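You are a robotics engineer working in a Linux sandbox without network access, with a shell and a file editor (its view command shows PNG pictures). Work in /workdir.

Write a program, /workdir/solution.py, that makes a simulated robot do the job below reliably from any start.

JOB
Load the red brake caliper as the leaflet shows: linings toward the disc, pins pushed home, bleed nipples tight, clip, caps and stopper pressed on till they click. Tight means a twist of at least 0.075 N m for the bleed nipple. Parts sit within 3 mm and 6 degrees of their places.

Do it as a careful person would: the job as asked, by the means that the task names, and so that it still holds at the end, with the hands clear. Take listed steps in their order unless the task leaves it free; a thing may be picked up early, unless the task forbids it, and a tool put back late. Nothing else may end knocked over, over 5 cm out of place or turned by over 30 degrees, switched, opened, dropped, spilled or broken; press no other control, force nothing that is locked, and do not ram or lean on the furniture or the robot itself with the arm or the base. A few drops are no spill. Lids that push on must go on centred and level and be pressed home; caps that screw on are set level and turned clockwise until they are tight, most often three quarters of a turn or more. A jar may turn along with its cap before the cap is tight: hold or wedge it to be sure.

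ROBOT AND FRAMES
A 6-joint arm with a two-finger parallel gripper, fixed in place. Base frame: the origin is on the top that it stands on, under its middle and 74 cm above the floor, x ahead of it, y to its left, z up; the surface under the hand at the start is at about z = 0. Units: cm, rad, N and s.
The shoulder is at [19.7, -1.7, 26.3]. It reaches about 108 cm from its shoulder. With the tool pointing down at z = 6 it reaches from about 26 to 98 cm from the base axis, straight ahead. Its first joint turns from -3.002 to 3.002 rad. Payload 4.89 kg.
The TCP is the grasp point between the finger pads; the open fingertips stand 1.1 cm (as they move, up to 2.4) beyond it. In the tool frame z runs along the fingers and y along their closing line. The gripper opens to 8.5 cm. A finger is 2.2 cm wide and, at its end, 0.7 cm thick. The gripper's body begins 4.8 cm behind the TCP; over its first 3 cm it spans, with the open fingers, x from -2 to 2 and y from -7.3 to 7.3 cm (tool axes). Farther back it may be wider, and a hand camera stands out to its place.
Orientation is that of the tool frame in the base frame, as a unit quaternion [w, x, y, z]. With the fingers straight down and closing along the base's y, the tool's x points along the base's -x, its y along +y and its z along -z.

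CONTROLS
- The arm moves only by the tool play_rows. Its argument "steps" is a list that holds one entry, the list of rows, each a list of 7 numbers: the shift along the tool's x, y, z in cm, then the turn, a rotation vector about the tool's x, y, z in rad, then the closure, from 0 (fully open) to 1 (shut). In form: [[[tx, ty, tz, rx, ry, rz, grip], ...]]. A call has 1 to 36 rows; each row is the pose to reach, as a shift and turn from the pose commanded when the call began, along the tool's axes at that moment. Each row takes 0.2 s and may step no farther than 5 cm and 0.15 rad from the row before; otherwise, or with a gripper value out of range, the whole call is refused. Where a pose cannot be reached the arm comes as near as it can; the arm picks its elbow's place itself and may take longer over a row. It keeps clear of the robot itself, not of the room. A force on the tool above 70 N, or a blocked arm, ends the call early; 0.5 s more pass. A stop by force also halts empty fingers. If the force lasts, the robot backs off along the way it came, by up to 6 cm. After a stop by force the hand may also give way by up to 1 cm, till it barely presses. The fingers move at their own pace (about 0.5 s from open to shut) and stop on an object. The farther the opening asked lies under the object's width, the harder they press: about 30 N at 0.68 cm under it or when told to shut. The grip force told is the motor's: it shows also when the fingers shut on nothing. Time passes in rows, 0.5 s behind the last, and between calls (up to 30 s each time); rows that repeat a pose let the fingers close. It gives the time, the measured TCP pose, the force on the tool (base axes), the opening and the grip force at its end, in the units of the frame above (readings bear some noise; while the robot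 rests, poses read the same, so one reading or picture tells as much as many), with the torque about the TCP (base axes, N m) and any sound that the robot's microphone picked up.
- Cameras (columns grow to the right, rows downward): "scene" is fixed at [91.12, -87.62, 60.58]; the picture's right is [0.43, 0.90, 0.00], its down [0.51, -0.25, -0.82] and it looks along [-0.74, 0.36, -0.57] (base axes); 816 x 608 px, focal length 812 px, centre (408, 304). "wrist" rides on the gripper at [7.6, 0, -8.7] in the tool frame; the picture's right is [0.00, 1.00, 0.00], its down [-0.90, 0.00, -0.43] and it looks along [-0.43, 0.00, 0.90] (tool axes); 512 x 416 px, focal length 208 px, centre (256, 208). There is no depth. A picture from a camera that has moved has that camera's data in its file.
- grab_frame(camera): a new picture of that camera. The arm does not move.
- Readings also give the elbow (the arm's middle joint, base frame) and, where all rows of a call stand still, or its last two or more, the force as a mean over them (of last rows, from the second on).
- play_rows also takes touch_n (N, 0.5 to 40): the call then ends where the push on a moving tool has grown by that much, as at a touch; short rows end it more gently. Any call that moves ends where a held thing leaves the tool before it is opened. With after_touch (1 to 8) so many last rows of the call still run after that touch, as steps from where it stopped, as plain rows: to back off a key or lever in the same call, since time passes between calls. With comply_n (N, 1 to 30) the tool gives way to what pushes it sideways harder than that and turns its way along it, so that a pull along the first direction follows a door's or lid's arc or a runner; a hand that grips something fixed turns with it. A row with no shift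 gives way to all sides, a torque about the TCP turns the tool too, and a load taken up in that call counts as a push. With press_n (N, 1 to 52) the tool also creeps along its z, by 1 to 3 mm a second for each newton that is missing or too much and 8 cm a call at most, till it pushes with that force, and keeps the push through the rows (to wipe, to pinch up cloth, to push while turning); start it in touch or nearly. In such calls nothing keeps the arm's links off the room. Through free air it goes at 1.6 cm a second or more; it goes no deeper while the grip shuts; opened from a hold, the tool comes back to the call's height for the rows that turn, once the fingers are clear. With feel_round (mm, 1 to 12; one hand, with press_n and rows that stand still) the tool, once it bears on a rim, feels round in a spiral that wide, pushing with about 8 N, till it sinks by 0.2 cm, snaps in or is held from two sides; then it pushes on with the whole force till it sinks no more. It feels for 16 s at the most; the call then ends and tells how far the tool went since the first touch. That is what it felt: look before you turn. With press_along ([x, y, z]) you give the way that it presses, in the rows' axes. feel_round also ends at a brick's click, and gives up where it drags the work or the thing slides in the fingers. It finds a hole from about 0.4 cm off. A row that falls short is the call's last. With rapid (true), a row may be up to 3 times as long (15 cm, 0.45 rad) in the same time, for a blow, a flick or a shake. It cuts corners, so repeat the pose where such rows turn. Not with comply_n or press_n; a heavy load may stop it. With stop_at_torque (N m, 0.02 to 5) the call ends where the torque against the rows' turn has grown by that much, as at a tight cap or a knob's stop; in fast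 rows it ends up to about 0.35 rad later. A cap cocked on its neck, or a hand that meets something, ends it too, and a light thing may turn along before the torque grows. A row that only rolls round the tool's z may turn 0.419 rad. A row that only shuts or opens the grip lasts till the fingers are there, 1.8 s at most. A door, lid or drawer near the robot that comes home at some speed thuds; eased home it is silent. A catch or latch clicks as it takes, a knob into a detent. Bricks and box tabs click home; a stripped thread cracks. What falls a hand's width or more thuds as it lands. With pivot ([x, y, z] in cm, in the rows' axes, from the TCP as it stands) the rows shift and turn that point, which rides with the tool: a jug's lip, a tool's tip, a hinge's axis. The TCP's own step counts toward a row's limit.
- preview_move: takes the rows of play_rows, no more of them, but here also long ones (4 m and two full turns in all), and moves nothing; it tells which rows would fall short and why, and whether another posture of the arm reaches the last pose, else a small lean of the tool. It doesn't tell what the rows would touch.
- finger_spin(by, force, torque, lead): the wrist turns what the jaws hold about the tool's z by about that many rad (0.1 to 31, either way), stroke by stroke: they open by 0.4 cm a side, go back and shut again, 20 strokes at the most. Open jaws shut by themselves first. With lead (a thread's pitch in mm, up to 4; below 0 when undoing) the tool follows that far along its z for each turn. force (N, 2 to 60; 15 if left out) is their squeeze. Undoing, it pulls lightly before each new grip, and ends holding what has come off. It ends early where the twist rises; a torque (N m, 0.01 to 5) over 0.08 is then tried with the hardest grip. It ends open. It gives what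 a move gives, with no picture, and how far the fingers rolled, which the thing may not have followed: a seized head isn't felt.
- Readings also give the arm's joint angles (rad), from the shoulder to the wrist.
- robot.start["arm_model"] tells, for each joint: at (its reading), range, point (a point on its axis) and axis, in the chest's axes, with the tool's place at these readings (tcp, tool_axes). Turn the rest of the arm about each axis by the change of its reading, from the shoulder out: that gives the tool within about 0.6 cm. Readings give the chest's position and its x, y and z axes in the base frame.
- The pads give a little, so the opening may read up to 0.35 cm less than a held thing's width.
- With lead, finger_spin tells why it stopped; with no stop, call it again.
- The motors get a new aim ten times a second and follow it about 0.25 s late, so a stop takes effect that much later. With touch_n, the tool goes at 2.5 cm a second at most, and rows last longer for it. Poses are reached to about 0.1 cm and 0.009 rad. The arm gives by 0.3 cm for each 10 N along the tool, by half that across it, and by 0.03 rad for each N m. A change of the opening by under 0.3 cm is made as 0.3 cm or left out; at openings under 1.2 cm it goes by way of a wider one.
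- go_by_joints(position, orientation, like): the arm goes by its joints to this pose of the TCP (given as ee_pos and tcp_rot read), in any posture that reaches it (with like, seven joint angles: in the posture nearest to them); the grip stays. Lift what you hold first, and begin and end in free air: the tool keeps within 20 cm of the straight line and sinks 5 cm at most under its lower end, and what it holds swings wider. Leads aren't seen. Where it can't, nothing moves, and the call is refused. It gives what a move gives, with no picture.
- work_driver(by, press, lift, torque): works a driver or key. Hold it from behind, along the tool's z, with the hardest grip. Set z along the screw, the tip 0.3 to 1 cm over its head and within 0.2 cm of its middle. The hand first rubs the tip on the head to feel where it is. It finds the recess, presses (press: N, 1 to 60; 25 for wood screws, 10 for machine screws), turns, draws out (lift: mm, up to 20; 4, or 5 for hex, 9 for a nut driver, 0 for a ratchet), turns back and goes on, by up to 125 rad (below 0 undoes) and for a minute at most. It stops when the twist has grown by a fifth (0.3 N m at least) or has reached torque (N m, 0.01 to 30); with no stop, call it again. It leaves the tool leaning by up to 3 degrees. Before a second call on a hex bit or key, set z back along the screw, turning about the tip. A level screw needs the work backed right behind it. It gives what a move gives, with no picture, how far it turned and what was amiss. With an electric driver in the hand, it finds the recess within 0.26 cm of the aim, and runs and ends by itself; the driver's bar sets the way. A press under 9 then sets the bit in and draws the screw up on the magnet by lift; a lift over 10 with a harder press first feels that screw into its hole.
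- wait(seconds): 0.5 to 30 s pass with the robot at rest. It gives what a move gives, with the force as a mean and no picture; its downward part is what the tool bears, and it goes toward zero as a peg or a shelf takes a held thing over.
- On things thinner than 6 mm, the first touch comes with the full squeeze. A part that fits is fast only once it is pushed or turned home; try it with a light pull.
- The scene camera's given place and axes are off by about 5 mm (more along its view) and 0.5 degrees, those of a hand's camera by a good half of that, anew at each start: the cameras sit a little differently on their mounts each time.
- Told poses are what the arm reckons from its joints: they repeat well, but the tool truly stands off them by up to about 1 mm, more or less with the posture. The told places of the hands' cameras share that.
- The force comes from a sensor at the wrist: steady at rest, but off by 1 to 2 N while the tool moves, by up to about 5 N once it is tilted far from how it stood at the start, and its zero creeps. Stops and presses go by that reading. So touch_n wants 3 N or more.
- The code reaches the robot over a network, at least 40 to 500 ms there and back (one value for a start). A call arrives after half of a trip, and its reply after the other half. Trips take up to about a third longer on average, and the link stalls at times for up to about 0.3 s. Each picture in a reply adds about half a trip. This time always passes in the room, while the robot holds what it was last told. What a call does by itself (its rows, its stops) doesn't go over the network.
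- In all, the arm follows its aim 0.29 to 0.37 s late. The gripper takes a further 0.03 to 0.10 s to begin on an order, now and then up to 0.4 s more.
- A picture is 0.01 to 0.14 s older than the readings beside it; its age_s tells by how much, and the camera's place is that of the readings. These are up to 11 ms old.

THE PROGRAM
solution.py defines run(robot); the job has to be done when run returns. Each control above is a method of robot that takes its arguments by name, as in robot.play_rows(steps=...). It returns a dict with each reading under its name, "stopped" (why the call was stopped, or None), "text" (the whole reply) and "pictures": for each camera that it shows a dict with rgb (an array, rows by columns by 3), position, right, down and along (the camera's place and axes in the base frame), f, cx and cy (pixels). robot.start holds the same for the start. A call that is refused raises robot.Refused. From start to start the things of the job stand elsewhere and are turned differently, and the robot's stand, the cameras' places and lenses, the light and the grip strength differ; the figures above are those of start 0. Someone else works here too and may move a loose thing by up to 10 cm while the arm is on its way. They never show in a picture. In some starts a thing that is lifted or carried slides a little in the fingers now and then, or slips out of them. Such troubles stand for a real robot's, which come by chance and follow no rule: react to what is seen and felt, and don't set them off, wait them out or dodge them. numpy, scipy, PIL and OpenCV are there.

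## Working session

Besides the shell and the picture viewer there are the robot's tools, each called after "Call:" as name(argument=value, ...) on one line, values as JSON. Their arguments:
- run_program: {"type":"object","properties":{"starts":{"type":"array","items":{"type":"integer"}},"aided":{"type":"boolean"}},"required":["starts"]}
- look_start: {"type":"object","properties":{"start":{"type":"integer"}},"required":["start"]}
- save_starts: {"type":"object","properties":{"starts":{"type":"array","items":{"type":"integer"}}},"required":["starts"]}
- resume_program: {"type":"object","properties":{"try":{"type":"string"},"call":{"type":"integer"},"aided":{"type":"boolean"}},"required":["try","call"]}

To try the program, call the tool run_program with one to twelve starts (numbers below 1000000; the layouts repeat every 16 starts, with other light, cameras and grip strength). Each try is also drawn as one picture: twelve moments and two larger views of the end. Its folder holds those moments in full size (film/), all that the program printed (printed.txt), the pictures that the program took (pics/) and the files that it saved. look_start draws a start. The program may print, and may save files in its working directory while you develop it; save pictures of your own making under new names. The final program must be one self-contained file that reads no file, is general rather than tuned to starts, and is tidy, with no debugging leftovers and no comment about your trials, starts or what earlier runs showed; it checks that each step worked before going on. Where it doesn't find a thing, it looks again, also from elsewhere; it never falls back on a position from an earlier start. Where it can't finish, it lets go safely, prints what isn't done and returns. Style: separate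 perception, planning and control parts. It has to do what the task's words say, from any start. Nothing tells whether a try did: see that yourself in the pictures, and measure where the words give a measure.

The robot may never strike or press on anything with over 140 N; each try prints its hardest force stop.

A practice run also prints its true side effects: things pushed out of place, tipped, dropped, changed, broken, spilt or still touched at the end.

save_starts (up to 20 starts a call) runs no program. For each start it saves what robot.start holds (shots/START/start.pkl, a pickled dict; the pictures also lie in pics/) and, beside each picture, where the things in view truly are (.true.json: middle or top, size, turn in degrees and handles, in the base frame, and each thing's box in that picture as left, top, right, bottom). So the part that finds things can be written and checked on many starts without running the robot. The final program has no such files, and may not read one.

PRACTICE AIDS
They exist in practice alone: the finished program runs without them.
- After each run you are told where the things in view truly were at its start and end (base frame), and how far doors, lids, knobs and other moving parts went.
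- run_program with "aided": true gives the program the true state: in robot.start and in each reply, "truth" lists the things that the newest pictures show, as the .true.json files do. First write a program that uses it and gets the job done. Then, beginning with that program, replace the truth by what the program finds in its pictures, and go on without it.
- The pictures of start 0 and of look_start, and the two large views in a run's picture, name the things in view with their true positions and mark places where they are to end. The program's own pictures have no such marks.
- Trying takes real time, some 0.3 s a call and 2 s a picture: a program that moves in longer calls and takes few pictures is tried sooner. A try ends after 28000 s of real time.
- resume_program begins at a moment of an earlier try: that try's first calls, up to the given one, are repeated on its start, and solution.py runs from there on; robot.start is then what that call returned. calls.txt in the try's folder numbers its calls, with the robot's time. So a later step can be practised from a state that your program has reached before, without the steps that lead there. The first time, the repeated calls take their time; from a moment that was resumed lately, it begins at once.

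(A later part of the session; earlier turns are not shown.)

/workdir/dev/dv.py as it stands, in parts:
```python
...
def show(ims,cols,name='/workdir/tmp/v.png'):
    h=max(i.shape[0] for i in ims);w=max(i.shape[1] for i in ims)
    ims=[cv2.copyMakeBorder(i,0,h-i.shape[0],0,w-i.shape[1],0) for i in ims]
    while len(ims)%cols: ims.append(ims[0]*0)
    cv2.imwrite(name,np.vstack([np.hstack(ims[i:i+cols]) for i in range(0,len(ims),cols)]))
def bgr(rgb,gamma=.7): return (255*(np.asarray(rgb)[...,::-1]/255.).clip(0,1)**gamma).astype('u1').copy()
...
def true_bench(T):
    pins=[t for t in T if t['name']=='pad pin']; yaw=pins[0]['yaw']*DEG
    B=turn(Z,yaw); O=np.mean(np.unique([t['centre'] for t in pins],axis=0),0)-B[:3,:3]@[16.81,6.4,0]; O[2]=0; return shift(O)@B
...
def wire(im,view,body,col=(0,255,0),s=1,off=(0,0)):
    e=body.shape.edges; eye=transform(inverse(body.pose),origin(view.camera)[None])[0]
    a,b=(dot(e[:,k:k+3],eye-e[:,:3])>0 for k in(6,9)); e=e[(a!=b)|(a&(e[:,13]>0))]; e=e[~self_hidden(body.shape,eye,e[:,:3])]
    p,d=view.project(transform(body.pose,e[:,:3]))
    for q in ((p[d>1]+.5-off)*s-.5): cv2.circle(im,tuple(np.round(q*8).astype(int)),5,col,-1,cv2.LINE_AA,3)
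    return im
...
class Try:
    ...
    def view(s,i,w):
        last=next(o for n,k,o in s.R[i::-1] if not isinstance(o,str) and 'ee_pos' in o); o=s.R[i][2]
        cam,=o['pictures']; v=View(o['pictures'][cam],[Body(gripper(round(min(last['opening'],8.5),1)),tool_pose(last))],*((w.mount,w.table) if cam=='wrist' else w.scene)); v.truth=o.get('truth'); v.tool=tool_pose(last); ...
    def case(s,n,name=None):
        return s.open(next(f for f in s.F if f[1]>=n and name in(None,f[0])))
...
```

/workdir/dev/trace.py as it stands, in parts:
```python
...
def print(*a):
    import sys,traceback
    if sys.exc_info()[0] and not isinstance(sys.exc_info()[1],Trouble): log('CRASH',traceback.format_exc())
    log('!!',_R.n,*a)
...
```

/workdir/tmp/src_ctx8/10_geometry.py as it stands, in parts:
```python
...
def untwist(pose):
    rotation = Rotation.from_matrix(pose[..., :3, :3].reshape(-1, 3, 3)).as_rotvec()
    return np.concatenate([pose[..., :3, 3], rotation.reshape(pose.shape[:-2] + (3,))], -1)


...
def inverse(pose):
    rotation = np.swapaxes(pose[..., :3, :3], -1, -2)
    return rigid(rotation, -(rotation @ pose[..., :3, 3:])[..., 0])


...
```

Call:
run_program(starts=[96,97,98,99,100,101,102,103,104,106,107,109], aided=true)

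```text
start 96: the program ran to its end; ended at 1202 s after 594 calls; force stops 0; side effects: none; picture: runs/031_start96/film.png
truly, at the start (base frame, cm): caliper pad middle [45.2, -75.8, 4.0], turned 135.0 degrees; pad shim middle [38.2, -82.7, 4.6], turned 135.0 degrees; pad pin middle [11.5, -57.0, 2.3], turned 135.0 degrees; caliper pad middle [41.8, -79.1, 4.0], turned 135.0 degrees; pad shim middle [35.3, -85.7, 4.6], turned 135.0 degrees; pad pin middle [14.0, -59.5, 2.3], turned 135.0 degrees; spring clip middle [10.3, -40.4, 0.9], turned -180.0 degrees; bleed nipple middle [14.5, -43.9, 0.7], turned -171.0 degrees; bleed nipple middle [4.9, -47.2, 0.7], turned 9.0 degrees; dust cap middle [28.8, -55.9, 1.4], turned 43.0 degrees; dust cap middle [17.0, -73.7, 0.8], turned -71.0 degrees; port stopper middle [13.6, -69.9, 0.9], turned -40.0 degrees
truly, at the end (base frame, cm): caliper pad middle [30.2, -64.7, 5.2], turned -45.0 degrees; pad shim middle [30.8, -64.0, 5.8], turned -45.0 degrees; pad pin middle [27.8, -63.6, 7.6], turned 135.0 degrees; caliper pad middle [28.3, -66.6, 5.2], turned 135.0 degrees; pad shim middle [27.5, -67.3, 5.8], turned 135.0 degrees; pad pin middle [31.1, -67.0, 7.6], turned 135.0 degrees; spring clip middle [29.2, -65.6, 8.3], turned 135.0 degrees; bleed nipple middle [27.9, -59.1, 7.8], turned 104.0 degrees; bleed nipple middle [22.7, -64.3, 7.8], turned 135.0 degrees; dust cap middle [27.9, -59.1, 9.1], turned -103.0 degrees; dust cap middle [22.7, -64.3, 9.1], turned -51.0 degrees; port stopper middle [35.7, -66.9, 7.5], turned 6.0 degrees

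start 97: the program ran to its end; ended at 1286 s after 620 calls; force stops 0; side effects: none; picture: runs/031_start97/film.png
truly, at the start (base frame, cm): caliper pad middle [21.7, 85.5, 4.0], turned -90.0 degrees; pad shim middle [31.5, 85.5, 4.6], turned -90.0 degrees; pad pin middle [32.2, 48.4, 2.3], turned -90.0 degrees; caliper pad middle [26.5, 85.5, 4.0], turned -90.0 degrees; pad shim middle [35.7, 85.5, 4.6], turned -90.0 degrees; pad pin middle [32.2, 52.0, 2.3], turned -90.0 degrees; spring clip middle [13.3, 50.6, 0.9], turned -117.0 degrees; bleed nipple middle [23.2, 55.5, 0.8], turned -13.0 degrees; bleed nipple middle [23.2, 39.6, 0.7], turned -147.0 degrees; dust cap middle [30.3, 36.5, 0.8], turned 171.0 degrees; dust cap middle [19.4, 78.6, 0.8], turned -58.0 degrees; port stopper middle [25.0, 77.7, 0.9], turned -96.0 degrees; thick washer middle [27.6, 26.9, 2.0], turned -90.0 degrees; dowel sleeve middle [23.0, 23.3, 1.6], turned -90.0 degrees; thick washer middle [27.6, 23.3, 2.0], turned -90.0 degrees; dowel sleeve middle [23.0, 19.7, 1.6], turned -90.0 degrees
truly, at the end (base frame, cm): caliper pad middle [24.4, 67.0, 5.2], turned 90.0 degrees; pad shim middle [23.4, 66.9, 5.8], turned 90.0 degrees; pad pin middle [25.4, 64.6, 7.6], turned -90.0 degrees; caliper pad middle [27.2, 67.1, 5.3], turned -90.0 degrees; pad shim middle [28.0, 67.1, 5.8], turned 90.0 degrees; pad pin middle [25.4, 69.4, 7.6], turned -90.0 degrees; spring clip middle [25.8, 67.0, 8.3], turned -90.0 degrees; bleed nipple middle [29.5, 61.5, 7.8], turned -119.0 degrees; bleed nipple middle [22.1, 61.5, 7.8], turned 120.0 degrees; dust cap middle [29.5, 61.5, 9.1], turned -61.0 degrees; dust cap middle [22.1, 61.5, 9.3], turned 107.0 degrees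; port stopper middle [22.1, 72.5, 7.5], turned 141.0 degrees; caliper leaflet middle [55.3, 67.2, 13.3], turned -96.0 degrees

start 98: the program ran to its end; ended at 1483 s after 699 calls; force stops 0; side effects: none; picture: runs/031_start98/film.png
truly, at the start (base frame, cm): caliper pad middle [21.7, 85.5, 4.0], turned -90.0 degrees; pad shim middle [31.5, 85.5, 4.6], turned -90.0 degrees; pad pin middle [32.2, 48.4, 2.3], turned -90.0 degrees; caliper pad middle [26.5, 85.5, 4.0], turned -90.0 degrees; pad shim middle [35.7, 85.5, 4.6], turned -90.0 degrees; pad pin middle [32.2, 52.0, 2.3], turned -90.0 degrees; spring clip middle [36.7, 70.0, 0.9], turned 106.0 degrees; bleed nipple middle [39.1, 42.7, 0.7], turned -144.0 degrees; bleed nipple middle [40.0, 61.5, 0.7], turned 144.0 degrees; dust cap middle [34.1, 37.5, 0.8], turned 52.0 degrees; dust cap middle [11.7, 42.8, 0.8], turned -33.0 degrees; port stopper middle [17.2, 51.4, 0.9], turned 65.0 degrees; thick washer middle [27.6, 26.9, 2.0], turned -90.0 degrees; thick washer middle [27.6, 23.3, 2.0], turned -90.0 degrees; base gasket middle [35.4, 25.9, 1.9], turned -90.0 degrees; dowel sleeve middle [23.0, 23.3, 1.6], turned -90.0 degrees
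truly, at the end (base frame, cm): caliper pad middle [24.4, 67.0, 5.2], turned 90.0 degrees; pad shim middle [23.4, 67.0, 5.8], turned 90.0 degrees; pad pin middle [25.4, 64.6, 7.6], turned -90.0 degrees; caliper pad middle [27.2, 67.1, 5.3], turned -90.0 degrees; pad shim middle [28.1, 66.9, 5.8], turned -90.0 degrees; pad pin middle [25.4, 69.4, 7.6], turned -90.0 degrees; spring clip middle [25.8, 67.0, 8.3], turned 90.0 degrees; bleed nipple middle [22.1, 61.5, 7.8], turned -119.0 degrees; dust cap middle [22.1, 61.5, 9.1], turned 56.0 degrees; port stopper middle [22.1, 72.5, 7.5], turned 134.0 degrees; caliper leaflet middle [54.9, 70.1, 13.3], turned -94.0 degrees

start 99: the program ran to its end; ended at 1304 s after 686 calls; force stops 0; side effects: none; picture: runs/031_start99/film.png
truly, at the start (base frame, cm): caliper pad middle [21.6, 75.5, 4.0], turned -90.0 degrees; pad shim middle [31.5, 75.5, 4.6], turned -90.0 degrees; pad pin middle [32.2, 38.5, 2.3], turned -90.0 degrees; caliper pad middle [26.4, 75.5, 4.0], turned -90.0 degrees; pad shim middle [35.7, 75.5, 4.6], turned -90.0 degrees; pad pin middle [32.2, 42.0, 2.3], turned -90.0 degrees; spring clip middle [37.9, 32.0, 1.3], turned 136.0 degrees; bleed nipple middle [37.3, 53.9, 0.7], turned -94.0 degrees; bleed nipple middle [11.4, 50.5, 0.7], turned -1.0 degrees; dust cap middle [39.6, 59.5, 0.8], turned -144.0 degrees; dust cap middle [41.3, 50.8, 0.8], turned 80.0 degrees; port stopper middle [22.6, 26.4, 0.9], turned 6.0 degrees
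truly, at the end (base frame, cm): caliper pad middle [24.4, 57.0, 5.2], turned 90.0 degrees; pad shim middle [23.4, 57.1, 5.8], turned 90.0 degrees; pad pin middle [25.4, 54.6, 7.6], turned -90.0 degrees; caliper pad middle [27.1, 57.1, 5.2], turned -90.0 degrees; pad shim middle [28.1, 57.1, 5.8], turned 90.0 degrees; pad pin middle [25.4, 59.4, 7.6], turned -90.0 degrees; spring clip middle [25.8, 57.0, 8.3], turned -90.0 degrees; bleed nipple middle [22.1, 51.5, 7.8], turned 91.0 degrees; dust cap middle [22.1, 51.5, 9.1], turned 142.0 degrees; port stopper middle [22.1, 62.5, 7.5], turned 139.0 degrees; lead boot middle [13.6, 108.7, 1.0], turned 179.0 degrees; lead boot middle [21.0, 108.9, 1.0], turned 179.0 degrees; lead boot middle [17.3, 110.1, 1.0], turned 179.0 degrees; lead boot middle [24.7, 109.7, 1.0], turned 179.0 degrees; caliper leaflet middle [55.5, 62.3, 13.3], turned -93.0 degrees

start 100: the program ran to its end; ended at 1286 s after 621 calls; force stops 0; side effects: none; picture: runs/031_start100/film.png
truly, at the start (base frame, cm): caliper pad middle [21.7, 85.5, 4.0], turned -90.0 degrees; pad shim middle [31.5, 85.5, 4.6], turned -90.0 degrees; pad pin middle [32.2, 48.4, 2.3], turned -90.0 degrees; caliper pad middle [26.5, 85.5, 4.0], turned -90.0 degrees; pad shim middle [35.7, 85.5, 4.6], turned -90.0 degrees; pad pin middle [32.2, 52.0, 2.3], turned -90.0 degrees; spring clip middle [41.2, 62.3, 0.9], turned -126.0 degrees; bleed nipple middle [16.4, 49.3, 0.7], turned 99.0 degrees; bleed nipple middle [18.5, 41.4, 0.7], turned -91.0 degrees; dust cap middle [39.5, 35.8, 0.8], turned -96.0 degrees; dust cap middle [16.3, 64.4, 0.7], turned 87.0 degrees; port stopper middle [21.7, 41.4, 0.8], turned -84.0 degrees;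 thick washer middle [27.6, 26.9, 2.0], turned -90.0 degrees; base gasket middle [35.4, 25.9, 1.9], turned -90.0 degrees; thick washer middle [27.6, 23.3, 2.0], turned -90.0 degrees; caliper leaflet middle [56.0, 62.7, 13.3], turned -89.0 degrees
truly, at the end (base frame, cm): caliper pad middle [24.4, 67.1, 5.2], turned 90.0 degrees; pad shim middle [23.4, 67.0, 5.8], turned -90.0 degrees; pad pin middle [25.4, 64.6, 7.6], turned -90.0 degrees; caliper pad middle [27.2, 67.1, 5.2], turned -89.0 degrees; pad shim middle [28.2, 67.1, 5.8], turned -90.0 degrees; pad pin middle [25.4, 69.4, 7.6], turned -90.0 degrees; spring clip middle [25.8, 67.0, 8.3], turned 90.0 degrees; bleed nipple middle [29.5, 61.5, 7.8], turned 30.0 degrees; bleed nipple middle [22.1, 61.5, 7.8], turned 77.0 degrees; dust cap middle [22.1, 61.5, 9.1], turned 143.0 degrees; dust cap middle [29.5, 61.5, 9.1], turned -123.0 degrees; port stopper middle [22.1, 72.5, 7.5], turned -177.0 degrees

start 101: the program ran to its end; ended at 1355 s after 597 calls; force stops 0; side effects: none; picture: runs/031_start101/film.png
truly, at the start (base frame, cm): caliper pad middle [45.2, -68.7, 4.0], turned 135.0 degrees; pad shim middle [38.2, -75.7, 4.6], turned 135.0 degrees; pad pin middle [11.5, -49.9, 2.3], turned 135.0 degrees; caliper pad middle [41.8, -72.1, 4.0], turned 135.0 degrees; pad shim middle [35.3, -78.6, 4.6], turned 135.0 degrees; pad pin middle [14.0, -52.4, 2.3], turned 135.0 degrees; spring clip middle [35.8, -46.7, 0.9], turned 172.0 degrees; bleed nipple middle [42.7, -61.2, 0.7], turned -61.0 degrees; bleed nipple middle [32.1, -51.0, 1.3], turned 25.0 degrees; dust cap middle [20.2, -67.6, 0.8], turned 76.0 degrees; dust cap middle [9.6, -63.2, 0.8], turned -78.0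 degrees; port stopper middle [3.0, -52.1, 0.8], turned -108.0 degrees; thick washer middle [-0.5, -31.5, 2.0], turned 135.0 degrees; dowel sleeve middle [0.2, -25.7, 1.6], turned 135.0 degrees; thick washer middle [-3.0, -28.9, 2.0], turned 135.0 degrees
truly, at the end (base frame, cm): caliper pad middle [30.1, -57.5, 5.2], turned -45.0 degrees; pad shim middle [30.9, -56.9, 5.8], turned -45.0 degrees; pad pin middle [27.8, -56.6, 7.6], turned 135.0 degrees; caliper pad middle [28.2, -59.5, 5.2], turned 135.0 degrees; pad shim middle [27.6, -60.2, 5.8], turned -45.0 degrees; pad pin middle [31.1, -60.0, 7.6], turned 135.0 degrees; spring clip middle [29.2, -58.5, 8.3], turned 135.0 degrees; bleed nipple middle [22.7, -57.3, 7.8], turned -124.0 degrees; bleed nipple middle [27.9, -52.0, 7.8], turned -149.0 degrees; dust cap middle [22.7, -57.3, 9.1], turned 76.0 degrees; dust cap middle [27.9, -52.0, 9.1], turned 79.0 degrees; port stopper middle [35.7, -59.8, 7.5], turned 26.0 degrees

start 102: the program ran to its end; ended at 1283 s after 656 calls; force stops 0; side effects: none; picture: runs/031_start102/film.png
truly, at the start (base frame, cm): caliper pad middle [45.2, -68.7, 4.0], turned 135.0 degrees; pad shim middle [38.2, -75.7, 4.6], turned 135.0 degrees; pad pin middle [11.5, -49.9, 2.3], turned 135.0 degrees; caliper pad middle [41.8, -72.1, 4.0], turned 135.0 degrees; pad shim middle [35.3, -78.6, 4.6], turned 135.0 degrees; pad pin middle [14.0, -52.4, 2.3], turned 135.0 degrees; spring clip middle [25.4, -72.3, 0.9], turned 47.0 degrees; bleed nipple middle [36.4, -68.6, 0.7], turned -74.0 degrees; bleed nipple middle [8.4, -40.7, 0.7], turned -135.0 degrees; dust cap middle [19.0, -65.8, 0.8], turned -32.0 degrees; dust cap middle [-2.9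, -49.2, 0.8], turned -138.0 degrees; port stopper middle [49.7, -58.2, 0.9], turned -43.0 degrees; head gasket middle [-12.9, -30.1, 1.9], turned 135.0 degrees; base gasket middle [-6.7, -36.3, 1.9], turned 135.0 degrees; cylinder barrel middle [-22.5, -26.0, 2.7], turned 45.0 degrees; thick washer middle [-5.6, -26.4, 2.0], turned 135.0 degrees
truly, at the end (base frame, cm): caliper pad middle [30.1, -57.5, 5.2], turned -45.0 degrees; pad shim middle [30.9, -56.9, 5.8], turned -45.0 degrees; pad pin middle [27.8, -56.6, 7.6], turned 135.0 degrees; caliper pad middle [28.2, -59.5, 5.3], turned 135.0 degrees; pad shim middle [27.6, -60.1, 5.8], turned -45.0 degrees; pad pin middle [31.2, -60.0, 7.6], turned 135.0 degrees; spring clip middle [29.2, -58.5, 8.3], turned -45.0 degrees; bleed nipple middle [22.7, -57.3, 7.8], turned -45.0 degrees; bleed nipple middle [27.9, -52.0, 7.8], turned -12.0 degrees; dust cap middle [22.7, -57.3, 9.1], turned -125.0 degrees; dust cap middle [27.9, -52.0, 9.1], turned -39.0 degrees; port stopper middle [35.7, -59.8, 7.5], turned -6.0 degrees; caliper leaflet middle [-1.2, -70.5, 13.3], turned 137.0 degrees

start 103: the program ran to its end; ended at 1216 s after 592 calls; force stops 0; side effects: none; picture: runs/031_start103/film.png
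truly, at the start (base frame, cm): caliper pad middle [45.1, -68.7, 4.0], turned 135.0 degrees; pad shim middle [38.2, -75.7, 4.6], turned 135.0 degrees; pad pin middle [11.5, -50.0, 2.3], turned 135.0 degrees; caliper pad middle [41.8, -72.1, 4.0], turned 135.0 degrees; pad shim middle [35.2, -78.6, 4.6], turned 135.0 degrees; pad pin middle [14.0, -52.4, 2.3], turned 135.0 degrees; spring clip middle [5.8, -42.7, 0.9], turned 3.0 degrees; bleed nipple middle [23.1, -49.6, 0.7], turned -78.0 degrees; bleed nipple middle [11.6, -32.2, 0.7], turned -84.0 degrees; dust cap middle [48.9, -52.1, 0.8], turned -32.0 degrees; dust cap middle [15.4, -62.4, 0.8], turned -107.0 degrees; port stopper middle [16.2, -68.4, 0.9], turned -38.0 degrees; thick washer middle [-0.5, -31.5, 2.0], turned 135.0 degrees; base gasket middle [-6.7, -36.3, 1.9], turned 135.0 degrees; thick washer middle [-3.0, -28.9, 2.0], turned 135.0 degrees; dowel sleeve middle [0.2, -25.7, 1.6], turned 135.0 degrees
truly, at the end (base frame, cm): caliper pad middle [30.1, -57.6, 5.3], turned -45.0 degrees; pad shim middle [30.8, -56.9, 5.8], turned -45.0 degrees; pad pin middle [27.7, -56.6, 7.6], turned 135.0 degrees; caliper pad middle [28.2, -59.5, 5.3], turned 135.0 degrees; pad shim middle [27.4, -60.2, 5.8], turned -45.0 degrees; pad pin middle [31.1, -60.0, 7.6], turned 135.0 degrees; spring clip middle [29.1, -58.5, 8.3], turned 135.0 degrees; bleed nipple middle [22.6, -57.3, 7.8], turned -90.0 degrees; bleed nipple middle [27.9, -52.0, 7.8], turned 59.0 degrees; dust cap middle [27.9, -52.0, 9.1], turned -81.0 degrees; dust cap middle [22.6, -57.3, 9.1], turned -114.0 degrees; port stopper middle [35.6, -59.8, 7.5], turned -6.0 degrees; caliper leaflet middle [13.9, -86.7, 13.3], turned 134.0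 degrees

start 104: the program ran to its end; ended at 1310 s after 622 calls; force stops 0; side effects: none; picture: runs/031_start104/film.png
truly, at the start (base frame, cm): caliper pad middle [21.7, 80.5, 4.0], turned -90.0 degrees; pad shim middle [31.5, 80.5, 4.6], turned -90.0 degrees; pad pin middle [32.2, 43.4, 2.3], turned -90.0 degrees; caliper pad middle [26.5, 80.5, 4.0], turned -90.0 degrees; pad shim middle [35.7, 80.5, 4.6], turned -90.0 degrees; pad pin middle [32.2, 47.0, 2.3], turned -90.0 degrees; spring clip middle [24.7, 31.6, 0.9], turned -122.0 degrees; bleed nipple middle [14.1, 37.1, 0.7], turned -55.0 degrees; bleed nipple middle [31.9, 72.7, 0.7], turned 133.0 degrees; dust cap middle [24.3, 38.4, 1.6], turned 133.0 degrees; dust cap middle [40.2, 48.7, 0.8], turned -140.0 degrees; port stopper middle [28.7, 53.2, 1.5], turned -28.0 degrees; caliper leaflet middle [56.4, 50.4, 13.3], turned -87.0 degrees; base gasket middle [35.4, 20.9, 1.9], turned -90.0 degrees; head gasket middle [35.4, 12.1, 1.9], turned -90.0 degrees; thick washer middle [27.6, 21.9, 2.0], turned -90.0 degrees
truly, at the end (base frame, cm): caliper pad middle [24.4, 62.0, 5.2], turned 90.0 degrees; pad shim middle [23.5, 62.0, 5.8], turned -90.0 degrees; pad pin middle [25.4, 59.6, 7.6], turned -90.0 degrees; caliper pad middle [27.2, 62.0, 5.2], turned -90.0 degrees; pad shim middle [28.1, 62.0, 5.8], turned -90.0 degrees; pad pin middle [25.4, 64.4, 7.6], turned -90.0 degrees; spring clip middle [25.8, 62.0, 8.3], turned 90.0 degrees; bleed nipple middle [22.1, 56.5, 7.8], turned 91.0 degrees; dust cap middle [22.1, 56.5, 9.1], turned 49.0 degrees; port stopper middle [22.1, 67.5, 7.5], turned 147.0 degrees

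start 106: the program ran to its end; ended at 1659 s after 776 calls; force stops 0; side effects: none; picture: runs/031_start106/film.png
truly, at the start (base frame, cm): caliper pad middle [21.7, 90.5, 4.0], turned -90.0 degrees; pad shim middle [31.5, 90.5, 4.6], turned -90.0 degrees; pad pin middle [32.2, 53.4, 2.3], turned -90.0 degrees; caliper pad middle [26.5, 90.5, 4.0], turned -90.0 degrees; pad shim middle [35.7, 90.5, 4.6], turned -90.0 degrees; pad pin middle [32.2, 57.0, 2.3], turned -90.0 degrees; spring clip middle [35.5, 76.2, 1.2], turned 19.0 degrees; bleed nipple middle [34.3, 42.4, 0.7], turned 75.0 degrees; bleed nipple middle [17.1, 67.5, 0.7], turned 154.0 degrees; dust cap middle [18.6, 39.4, 0.8], turned 64.0 degrees; dust cap middle [10.3, 63.3, 0.8], turned 62.0 degrees; port stopper middle [27.6, 42.9, 0.9], turned 51.0 degrees; base gasket middle [35.4, 30.9, 1.9], turned -90.0 degrees; thick washer middle [27.6, 31.9, 2.0], turned -90.0 degrees; thick washer middle [27.6, 28.3, 2.0], turned -90.0 degrees; head gasket middle [35.4, 22.1, 1.9], turned -90.0 degrees
truly, at the end (base frame, cm): caliper pad middle [24.4, 71.9, 5.3], turned 90.0 degrees; pad shim middle [23.6, 72.1, 5.8], turned -90.0 degrees; pad pin middle [25.4, 69.6, 7.6], turned -90.0 degrees; caliper pad middle [27.2, 72.0, 5.2], turned -90.0 degrees; pad shim middle [28.2, 72.1, 5.8], turned -90.0 degrees; pad pin middle [25.4, 74.4, 7.6], turned -90.0 degrees; spring clip middle [25.8, 72.0, 8.3], turned -90.0 degrees; bleed nipple middle [22.1, 66.5, 7.8], turned 162.0 degrees; bleed nipple middle [29.5, 66.5, 7.8], turned 165.0 degrees; dust cap middle [22.1, 66.5, 9.1], turned 174.0 degrees; dust cap middle [29.5, 66.5, 9.1], turned -86.0 degrees; port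 stopper middle [22.1, 77.5, 7.5], turned -106.0 degrees; caliper leaflet middle [55.4, 75.1, 13.3], turned -95.0 degrees; lead boot middle [21.1, 123.9, 1.0], turned 179.0 degrees; lead boot middle [24.8, 124.7, 1.0], turned 179.0 degrees; lead boot middle [13.7, 123.7, 1.0], turned 179.0 degrees

start 107: the program ran to its end; ended at 2534 s after 1300 calls; force stops 0; side effects: none; picture: runs/031_start107/film.png
truly, at the start (base frame, cm): caliper pad middle [21.7, 80.5, 4.0], turned -90.0 degrees; pad shim middle [31.5, 80.5, 4.6], turned -90.0 degrees; pad pin middle [32.2, 43.4, 2.3], turned -90.0 degrees; caliper pad middle [26.5, 80.5, 4.0], turned -90.0 degrees; pad shim middle [35.7, 80.5, 4.6], turned -90.0 degrees; pad pin middle [32.2, 47.0, 2.3], turned -90.0 degrees; spring clip middle [38.7, 38.1, 1.0], turned 39.0 degrees; bleed nipple middle [17.2, 47.3, 0.7], turned -133.0 degrees; bleed nipple middle [32.6, 59.9, 1.3], turned -15.0 degrees; dust cap middle [11.1, 62.2, 0.8], turned 156.0 degrees; dust cap middle [14.9, 34.1, 0.8], turned -127.0 degrees; port stopper middle [18.4, 54.2, 1.5], turned 56.0 degrees
truly, at the end (base frame, cm): caliper pad middle [24.4, 62.0, 5.2], turned 90.0 degrees; pad shim middle [23.5, 62.1, 5.8], turned -90.0 degrees; pad pin middle [25.4, 59.6, 7.6], turned -90.0 degrees; caliper pad middle [27.2, 62.0, 5.2], turned -90.0 degrees; pad shim middle [28.2, 62.0, 5.8], turned -90.0 degrees; pad pin middle [25.4, 64.4, 7.6], turned -90.0 degrees; spring clip middle [25.8, 62.0, 8.3], turned -90.0 degrees; bleed nipple middle [29.5, 56.5, 7.8], turned 2.0 degrees; bleed nipple middle [32.6, 59.9, 1.3], turned -15.0 degrees; dust cap middle [11.1, 62.2, 0.8], turned 156.0 degrees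; dust cap middle [14.9, 34.1, 0.8], turned -127.0 degrees; port stopper middle [18.4, 54.2, 1.5], turned 56.0 degrees

start 109: the program ran to its end; ended at 872 s after 500 calls; force stops 0; side effects: none; picture: runs/031_start109/film.png
truly, at the start (base frame, cm): caliper pad middle [21.7, 80.5, 4.0], turned -90.0 degrees; pad shim middle [31.5, 80.5, 4.6], turned -90.0 degrees; pad pin middle [32.2, 43.4, 2.3], turned -90.0 degrees; caliper pad middle [26.5, 80.5, 4.0], turned -90.0 degrees; pad shim middle [35.7, 80.5, 4.6], turned -90.0 degrees; pad pin middle [32.2, 47.0, 2.3], turned -90.0 degrees; spring clip middle [33.8, 34.1, 0.9], turned -22.0 degrees; bleed nipple middle [37.5, 65.6, 0.7], turned -122.0 degrees; bleed nipple middle [17.0, 59.3, 0.7], turned -157.0 degrees; dust cap middle [37.6, 58.0, 0.8], turned -129.0 degrees; dust cap middle [33.4, 55.8, 1.4], turned -14.0 degrees; port stopper middle [24.7, 31.4, 0.9], turned 46.0 degrees; base gasket middle [35.4, 20.9, 1.9], turned -90.0 degrees; head gasket middle [35.4, 12.1, 1.9], turned -90.0 degrees; thick washer middle [27.6, 21.9, 2.0], turned -90.0 degrees; engine leaflet middle [56.7, -4.0, 13.3], turned -90.0 degrees
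truly, at the end (base frame, cm): caliper pad middle [24.2, 62.0, 5.2], turned 90.0 degrees; pad shim middle [31.6, 82.8, 4.6], turned -90.0 degrees; pad pin middle [32.2, 43.4, 2.3], turned -90.0 degrees; caliper pad middle [27.2, 62.1, 5.3], turned -90.0 degrees; pad shim middle [35.7, 80.5, 4.6], turned -90.0 degrees; pad pin middle [32.2, 47.0, 2.3], turned -90.0 degrees; spring clip middle [33.8, 34.1, 0.9], turned -22.0 degrees; bleed nipple middle [37.5, 65.6, 0.7], turned -122.0 degrees; bleed nipple middle [17.0, 59.3, 0.7], turned -157.0 degrees; dust cap middle [37.6, 58.0, 0.8], turned -129.0 degrees; port stopper middle [24.7, 31.4, 0.9], turned 46.0 degrees
```

```bash
cd /workdir; for s in 96 97 98 99 100 101 102 103 104 106; do echo "== $s: $(grep -c HOME runs/031_start$s/log.txt) home; $(grep '!!\|CRASH' runs/031_start$s/log.txt | cut -c1-70 | tr '\n' ';')"; done; echo; grep -n "HOME\|!!" runs/031_start109/log.txt | cut -c1-100; grep -n "HOME\|!!" runs/031_start107/log.txt | cut -c1-100
```

```text
== 96: 16 home; !! 420 cap: it has been moved;
== 97: 16 home; 
== 98: 16 home; !! 162 shim: it slipped out of the fingers;
== 99: 16 home; !! 284 clip: it slipped out of the fingers;!! 323 clip: it slipped out of the fingers;
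== 100: 16 home; 
== 101: 16 home; 
== 102: 16 home; !! 96 pad: it slipped out of the fingers;!! 294 clip: it has been moved;
== 103: 16 home; 
== 104: 16 home; 
== 106: 16 home; !! 48 pad: it slipped out of the fingers;!! 200 shim: it is not in its seat;!! 483 bleed nipple: the fingers missed it;

34:HOME pad 155 t=324 gap 0.00
63:HOME pad 300 t=535 gap 0.00
72:!! 389 shim: it has been moved
85:!! 499 Stopped: could not fit the shim. Not done: shim, shim, pin, pin, clip, bleed nipple, bleed
15:HOME pad 71 t=153 gap 0.00
22:HOME pad 111 t=228 gap 0.00
29:HOME shim 146 t=307 gap 0.00
36:HOME shim 180 t=377 gap 0.00
43:HOME pin 217 t=449 gap 0.00
50:HOME pin 254 t=521 gap 0.00
58:HOME clip 292 t=586 gap -0.01
73:HOME bleed nipple 367 t=811 gap 0.02
```

```bash
cd /workdir; sed -n '2,86p' runs/031_start109/log.txt | grep -v candidates | cut -c1-150 | awk 'NR<=22 || NR>50'; grep -c blocked runs/031_start109/log.txt
```

```text
surveyed 34 t=53 leaflet [-11.15  18.11  -0.09]
  40 fit_lying pad [-18.76  -4.1    4.05] z [-0. -0.  1.] r=0.6 moved 0.26 0deg truth-est [ 0.27 -0.   -0.05] t2
  40 grasp [-18.76  -4.1    7.25] tilt 0 w1.5 o2.9 
  49 fit_held pad [-18.73  -4.14   6.45] z [-0. -0.  1.] r=0.03 moved 0.00 0deg truth-est [ 0.24 -0.56  0.05] t2
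  49 place [ 0.   -1.38  5.65] gap 0.4 tilt 0 w1.52
  53 fit_held pad [-0.05 -1.46 11.68] z [ 0. -0.  1.] r=-0.05 moved 0.00 0deg truth-est [ 0.56 -0.44  0.02] t2
    70 blocked 1.67 before [-0.13 -1.44 14.92] F[ 0.9  0.3 -0.9] w1.52
  70 place [  0.   -15.     3.25] gap None tilt 0 w1.52
  73 fit_held pad [ -0.08 -15.     5.98] z [-0. -0.  1.] r=0.06 moved 0.00 0deg truth-est [ 0.49 -0.6   0.02] t1
  85 fit_lying pad [  0.22 -15.56   3.26] z [ 0.02 -0.01  1.  ] r=0.32 moved 0.64 2deg truth-est [ 0.19 -0.04 -0.06] t2
  85 grasp [  0.3  -15.61   6.45] tilt 2 w1.5 o2.9 
  95 fit_held pad [  0.24 -15.55   5.67] z [ 0.03 -0.01  1.  ] r=0.22 moved 0.00 0deg truth-est [ 0.47 -0.05  0.03] t3
  95 place [ 0.   -1.38  5.65] gap 0.4 tilt 0 w1.52
  98 fit_held pad [-0.07 -1.48 11.68] z [0. 0. 1.] r=0.07 moved 0.00 0deg truth-est [-0.02 -0.52  0.02] t2
    103 blocked 1.64 before [-0.04 -1.48 14.94] F[-0.1  0.5 -1.1] w1.52
  103 place [  0.   -15.     3.25] gap None tilt 0 w1.52
  106 fit_held pad [ -0.03 -14.96   5.93] z [ 0. -0.  1.] r=0.01 moved 0.00 0deg truth-est [ 0.54 -0.84 -0.03] t1
  118 fit_lying pad [ -0.25 -15.03   3.14] z [-0.03 -0.01  1.  ] r=0.52 moved 0.27 2deg truth-est [ 0.76 -0.77  0.06] t2
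  118 grasp [ -0.35 -15.06   6.34] tilt 2 w1.5 o2.9 
  127 fit_held pad [ -0.31 -14.97   5.63] z [-0.03 -0.01  1.  ] r=0.02 moved 0.00 0deg truth-est [ 0.52 -0.83  0.07] t2
  127 place [ 0.   -1.38  5.65] gap 0.4 tilt 0 w1.48
  130 fit_held pad [ 0.05 -1.46 11.53] z [-0. -0.  1.] r=0.09 moved 0.00 0deg truth-est [ 0.06 -0.44  0.17] t0
  289 fit_lying pad [-0.22  1.48  5.18] z [-0.02 -0.05  1.  ] r=0.59 moved 0.34 5deg truth-est [ 0.13 -0.08  0.12] t0
    295 blocked 0.60 before [-0.    1.37  9.62] F[0.1 0.9 1.5] w0.00
    298 press [0.01 1.41 9.59] clicks 0
  299 poke [0.   1.38 9.62] True gap 0.00
HOME pad 300 t=535 gap 0.00
  307 fit_lying shim [-18.84   5.93   4.59] z [-0.    0.07  1.  ] r=0.26 moved 0.41 4deg truth-est [ 0.35 -0.23  0.01] t0
  321 fit_lying shim [ 0.05 -2.28  5.81] z [-0.    0.02  1.  ] r=-0.35 moved 3.45 144deg truth-est [-18.54   7.98  -1.21] t0
  327 fit_lying shim [-17.44  10.46   5.62] z [0.18 0.04 0.98] r=-0.04 moved 2.43 155deg truth-est [-1.05 -0.56 -1.02] t0
  357 fit_lying shim [-0.12 -2.24  5.65] z [-0.02  0.    1.  ] r=-0.48 moved 5.07 162deg truth-est [-18.37   7.94  -1.05] t0
  385 grasp [-18.84   6.28   9.59] tilt 4 w0.2 o1.6 
!! 389 shim: it has been moved
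  397 fit_lying shim [-19.4    6.29   4.96] z [-0.98 -0.12 -0.16] r=-0.04 moved 0.76 100deg truth-est [ 2.01 -0.29 -0.36] t5
  411 fit_lying shim [-0.02 -2.1   5.67] z [-0.01  0.05  1.  ] r=-0.32 moved 3.60 139deg truth-est [-17.37   8.1   -1.07] t5
  417 fit_lying shim [-4.88  7.86  3.52] z [ 0.96  0.26 -0.07] r=-0.2 moved 1.52 164deg truth-est [-12.51  -1.86   1.08] t5
  423 fit_lying shim [-0.32 -6.01  4.  ] z [-1.   -0.03  0.02] r=-0.08 moved 6.36 176deg truth-est [-17.07  12.01   0.6 ] t5
  453 fit_lying shim [-0.07 -2.3   5.88] z [-0.    0.01  1.  ] r=-0.06 moved 4.44 92deg truth-est [-17.32   8.3   -1.28] t5
  487 fit_lying shim [-19.38  10.39   6.93] z [ 0.95 -0.05  0.31] r=0.15 moved 4.88 109deg truth-est [ 0.89 -0.49 -2.33] t0
  493 fit_lying shim [-21.66  10.41   6.69] z [-0.96 -0.12 -0.25] r=-0.13 moved 2.30 176deg truth-est [ 3.17 -0.51 -2.09] t0
  499 fit_lying None
  499 carry_out raised could not fit the shim
!! 499 Stopped: could not fit the shim. Not done: shim, shim, pin, pin, clip, bleed nipple, bleed nipple, cap, cap, stopper
END 500 t=872 cpu 158 rss 299
22
```

```bash
cd /workdir; sed -n '74,100p' runs/031_start107/log.txt | cut -c1-150; sed -n '3,9p' runs/031_start107/log.txt | cut -c1-150; echo; awk '/HOME bleed/{c++} c>=2' runs/031_start97/log.txt | cut -c1-150
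```

```text
  373 fit_lying bleed nipple [2.04 6.75 1.3 ] z [ 0.97 -0.25  0.  ] r=0.39 moved 0.08 178deg truth-est [ 0.07  0.05 -0.  ] t90
  373 grasp None 
  373 DRAG [2.04 7.1  4.6 ] tilt 15 [ 1.19  2.87 -0.  ]
    378 blocked 2.93 before [2.04 7.14 6.93] F[ 0.3 -0.2  0.8] w0.00
  388 fit_lying bleed nipple [2.01 6.79 1.3 ] z [ 0.97 -0.26  0.  ] r=0.49 moved 1.53 0deg truth-est [0.1  0.01 0.  ] t90
  388 grasp None 
  388 DRAG [2.01 7.13 4.6 ] tilt 15 [ 1.19  2.87 -0.  ]
    393 blocked 2.92 before [2.01 7.13 6.92] F[ 0.7 -0.3 -0.2] w0.00
  403 fit_lying bleed nipple [2.06 6.75 1.3 ] z [ 0.97 -0.25  0.  ] r=0.45 moved 1.56 1deg truth-est [ 0.05  0.05 -0.  ] t90
  403 grasp None 
  403 DRAG [2.06 7.1  4.6 ] tilt 15 [ 1.19  2.87 -0.  ]
    408 blocked 2.95 before [2.05 7.14 6.95] F[ 0.4 -0.1 -0.1] w0.00
  418 fit_lying bleed nipple [2.07 6.75 1.3 ] z [ 0.97 -0.25  0.  ] r=0.42 moved 1.55 0deg truth-est [ 0.04  0.05 -0.  ] t90
  426 candidates bleed nipple [2.1 6.8 1.4] 0.27
  433 fit_lying bleed nipple [2.08 6.76 1.3 ] z [ 0.96 -0.27  0.  ] r=0.41 moved 0.09 8deg truth-est [0.03 0.04 0.  ] t90
  457 candidates bleed nipple [2.1 6.8 1.4] 0.22
  464 fit_lying bleed nipple [2.05 6.76 1.3 ] z [ 0.97 -0.26  0.  ] r=0.41 moved 0.08 6deg truth-est [0.06 0.04 0.  ] t90
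  492 candidates bleed nipple [2.1 6.8 1.3] 0.24
  499 fit_lying bleed nipple [2.06 6.77 1.3 ] z [ 0.97 -0.25  0.  ] r=0.41 moved 0.02 1deg truth-est [0.05 0.03 0.  ] t90
  499 grasp None 
  499 DRAG [2.07 7.1  4.6 ] tilt 15 [ 1.19  2.87 -0.  ]
    505 blocked 2.95 before [2.1  7.09 6.95] F[ 0.4 -0.1  0.6] w0.00
  515 fit_lying bleed nipple [2.06 6.77 1.3 ] z [ 0.97 -0.25  0.  ] r=0.47 moved 1.54 0deg truth-est [ 0.05  0.03 -0.  ] t90
  523 candidates bleed nipple [2.1 6.8 1.5] 0.24
  529 fit_lying bleed nipple [2.04 6.76 1.3 ] z [ 0.96 -0.27  0.  ] r=0.33 moved 0.18 18deg truth-est [ 0.07  0.04 -0.  ] t90
  553 candidates bleed nipple [2.1 6.8 1.4] 0.22
  560 fit_lying bleed nipple [2.05 6.76 1.3 ] z [ 0.97 -0.26  0.  ] r=0.41 moved 0.07 4deg truth-est [0.06 0.04 0.  ] t90
  34 candidates bleed nipple [14.7 -8.6  0.8] 0.44 [2.1 6.8 1.3] 0.20 [ 8.  -7.1  1.6] 0.16
  34 candidates bleed nipple [2.1 6.8 1.3] 0.20 [ 8.  -7.1  1.6] 0.16
  34 candidates stopper [ 7.8 -7.4  1.5] 0.53
  34 candidates cap [ -0.1 -14.7   0.7] 0.58 [ 27.9 -10.9   0.8] 0.47
  34 candidates cap [ 27.9 -10.9   0.8] 0.47
surveyed 34 t=56 leaflet [-6.48 16.27 -0.14]
  40 fit_lying pad [-18.49  -4.19   4.13] z [-0.   -0.03  1.  ] r=0.66 moved 0.12 2deg truth-est [-0.    0.09 -0.13] t2

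HOME bleed nipple 412 t=943 gap 0.01
  418 fit_lying cap [30.52  4.53  0.8 ] z [ 0. -0.  1.] r=0.8 moved 0.07 1deg truth-est [-0.01 -0.03  0.  ] t0
  418 grasp [30.52  4.53  2.67] tilt 0 w1.4 o2.8 
  426 place [5.5 3.7 9.1] gap 0 tilt 0 w0.96
    436 heard snap
    437 press [ 5.46  3.77 10.9 ] clicks 2
  446 fit_lying cap [5.51 3.72 9.1 ] z [-0.02  0.01  1.  ] r=0.87 moved 0.10 1deg truth-est [-0.   -0.02  0.  ] t0
HOME cap 446 t=1001 gap -0.00
  453 fit_lying cap [-11.57  -6.36   0.93] z [ 0.02 -0.   -1.  ] r=0.48 moved 0.06 5deg truth-est [-0.02 -0.04 -0.13] t180
  453 grasp [-10.94  -7.88   2.47] tilt 60 w1.4 o2.8 stages
  461 place [  5.  -15.    1.2] gap None tilt 30 w1.36
  475 fit_lying cap [  5.12 -15.04   0.7 ] z [-1.   -0.08  0.  ] r=0.73 moved 0.14 4deg truth-est [-0.11 -0.06 -0.  ] t87
  475 grasp [  3.59 -15.16   2.59] tilt 45 w1.4 o2.8 
  483 place [ 5.5 -3.7  9.1] gap 0 tilt 45 w0.96
  499 fit_lying cap [ 5.49 -3.72  9.2 ] z [0.01 0.01 1.  ] r=0.8 moved 0.10 1deg truth-est [0.02 0.02 0.1 ] t0
    505 heard snap
    505 blocked 0.78 before [ 5.54 -3.66 12.42] F[-0.9  0.5  0.7] w0.00
    512 press [ 5.51 -3.64 12.4 ] clicks 3
  513 poke [ 5.5  -3.7  12.24] True gap 0.16
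  521 fit_lying cap [ 5.53 -3.65  9.23] z [0.01 0.   1.  ] r=0.86 moved 0.07 0deg truth-est [-0.02 -0.05  0.07] t0
HOME cap 521 t=1127 gap 0.13
  527 fit_lying stopper [-10.68  -0.78   0.87] z [-0.99  0.11  0.  ] r=0.78 moved 0.08 1deg truth-est [-0.01 -0.02  0.03] t90
  527 grasp [-11.07  -0.73   2.89] tilt 0 w1.7 o3.1 stages
  535 place [ -6.   -15.     0.87] gap None tilt 0 w1.68
  549 fit_lying stopper [ -6.16 -15.15   0.87] z [-0.71  0.7   0.  ] r=0.78 moved 0.21 0deg truth-est [ 0.07 -0.05 -0.07] t90
  549 grasp [ -7.22 -14.09   2.77] tilt 30 w1.7 o3.1 
  558 place [-5.5 -3.7  8. ] gap 0.5 tilt 60 w1.68
  572 fit_lying stopper [-5.48 -3.69  7.58] z [-0.    0.01  1.  ] r=1.01 moved 0.45 1deg truth-est [-0.01 -0.01  0.02] t0
    578 blocked 0.74 before [-5.55 -3.69 11.21] F[1.4 0.1 0.4] w0.00
    585 heard snap
    586 press [-5.55 -3.68 11.06] clicks 4
  587 poke [-5.5  -3.7  11.07] True gap 0.00
  595 fit_lying stopper [-5.48 -3.68  7.45] z [-0.01  0.01  1.  ] r=0.86 moved 0.05 1deg truth-est [-0.01 -0.02  0.05] t0
HOME stopper 595 t=1254 gap -0.05
  601 fit_lying clip [0.02 0.04 8.23] z [0.01 0.01 1.  ] r=0.56 moved 0.05 1deg truth-est [-0.01 -0.04  0.07] t0
HOME clip 601 t=1262 gap -0.07
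  607 fit_lying cap [5.51 3.75 9.08] z [-0.01 -0.    1.  ] r=0.89 moved 0.04 1deg truth-est [-0.   -0.05  0.02] t0
HOME cap 607 t=1269 gap -0.02
  613 fit_lying cap [ 5.51 -3.65  9.17] z [0.02 0.   1.  ] r=0.87 moved 0.06 1deg truth-est [-0.   -0.05  0.13] t0
HOME cap 613 t=1276 gap 0.07
  619 fit_lying stopper [-5.52 -3.65  7.51] z [-0.01  0.    1.  ] r=0.97 moved 0.08 1deg truth-est [ 0.03 -0.05 -0.01] t0
HOME stopper 619 t=1283 gap 0.01
END 620 t=1286 cpu 105 rss 330
```

```bash
cd /workdir; head -1 runs/031_start*/log.txt | grep bench | cut -c1-120; cd dev; cat > _t.py <<'E'
from dv import *
T=Try('031_start109'); w,p,V,a,o=T.case(0); TB=true_bench(T.R[0][2]['truth']); print(untwist(inverse(TB)@w.bench.pose))
ids=[i for i,(n,k,o) in enumerate(T.R[:34]) if n=='grab_frame' and 'wrist' in o['pictures']]
ims=[]
for i in ids[:6]:
    v=T.view(i,w); ims.append(wire(bgr(v.rgb),v,w.bench))
show(ims,3)
E
python3 _t.py
```

```text
bench [25.76 67.06 -0.  ] agree 0.50 7 mount [ 0.07 -0.14 -0.1  -0.   -0.   -0.  ]
bench [ 29.14 -58.58   0.07] agree 0.69 8 mount [-0.34  0.03 -0.24 -0.   -0.   -0.  ]
bench [ 29.2  -58.51   0.03] agree 0.47 8 mount [ 0.13  0.15  0.68 -0.    0.   -0.  ]
bench [ 29.14 -58.55   0.03] agree 0.68 8 mount [ 0.14  0.07 -0.45 -0.01 -0.    0.  ]
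bench [25.72 62.    0.02] agree 0.63 8 mount [-0.2  -0.08 -0.35 -0.   -0.   -0.  ]
bench [25.8  71.88  0.02] agree 0.54 7 mount [-0.18 -0.18  0.02  0.   -0.    0.  ]
bench [25.77 61.92  0.02] agree 0.67 8 mount [ 0.14  0.21  0.43 -0.    0.   -0.  ]
bench [25.36 61.61 -0.04] agree 0.42 8 mount [ 0.01 -0.22  0.6  -0.01  0.01 -0.  ]
bench [ 29.18 -65.65   0.04] agree 0.66 7 mount [-0.21 -0.03 -0.   -0.   -0.01 -0.  ]
bench [25.74 66.97  0.02] agree 0.68 7 mount [ 0.09 -0.1   0.02  0.   -0.   -0.  ]
bench [25.78 66.98  0.03] agree 0.68 7 mount [ 0.13 -0.07  0.18  0.    0.   -0.  ]
bench [25.72 57.02  0.  ] agree 0.67 8 mount [-0.08 -0.22  0.04  0.   -0.   -0.  ]
[ 0.403 -0.444 -0.04  -0.    -0.     0.007]
```

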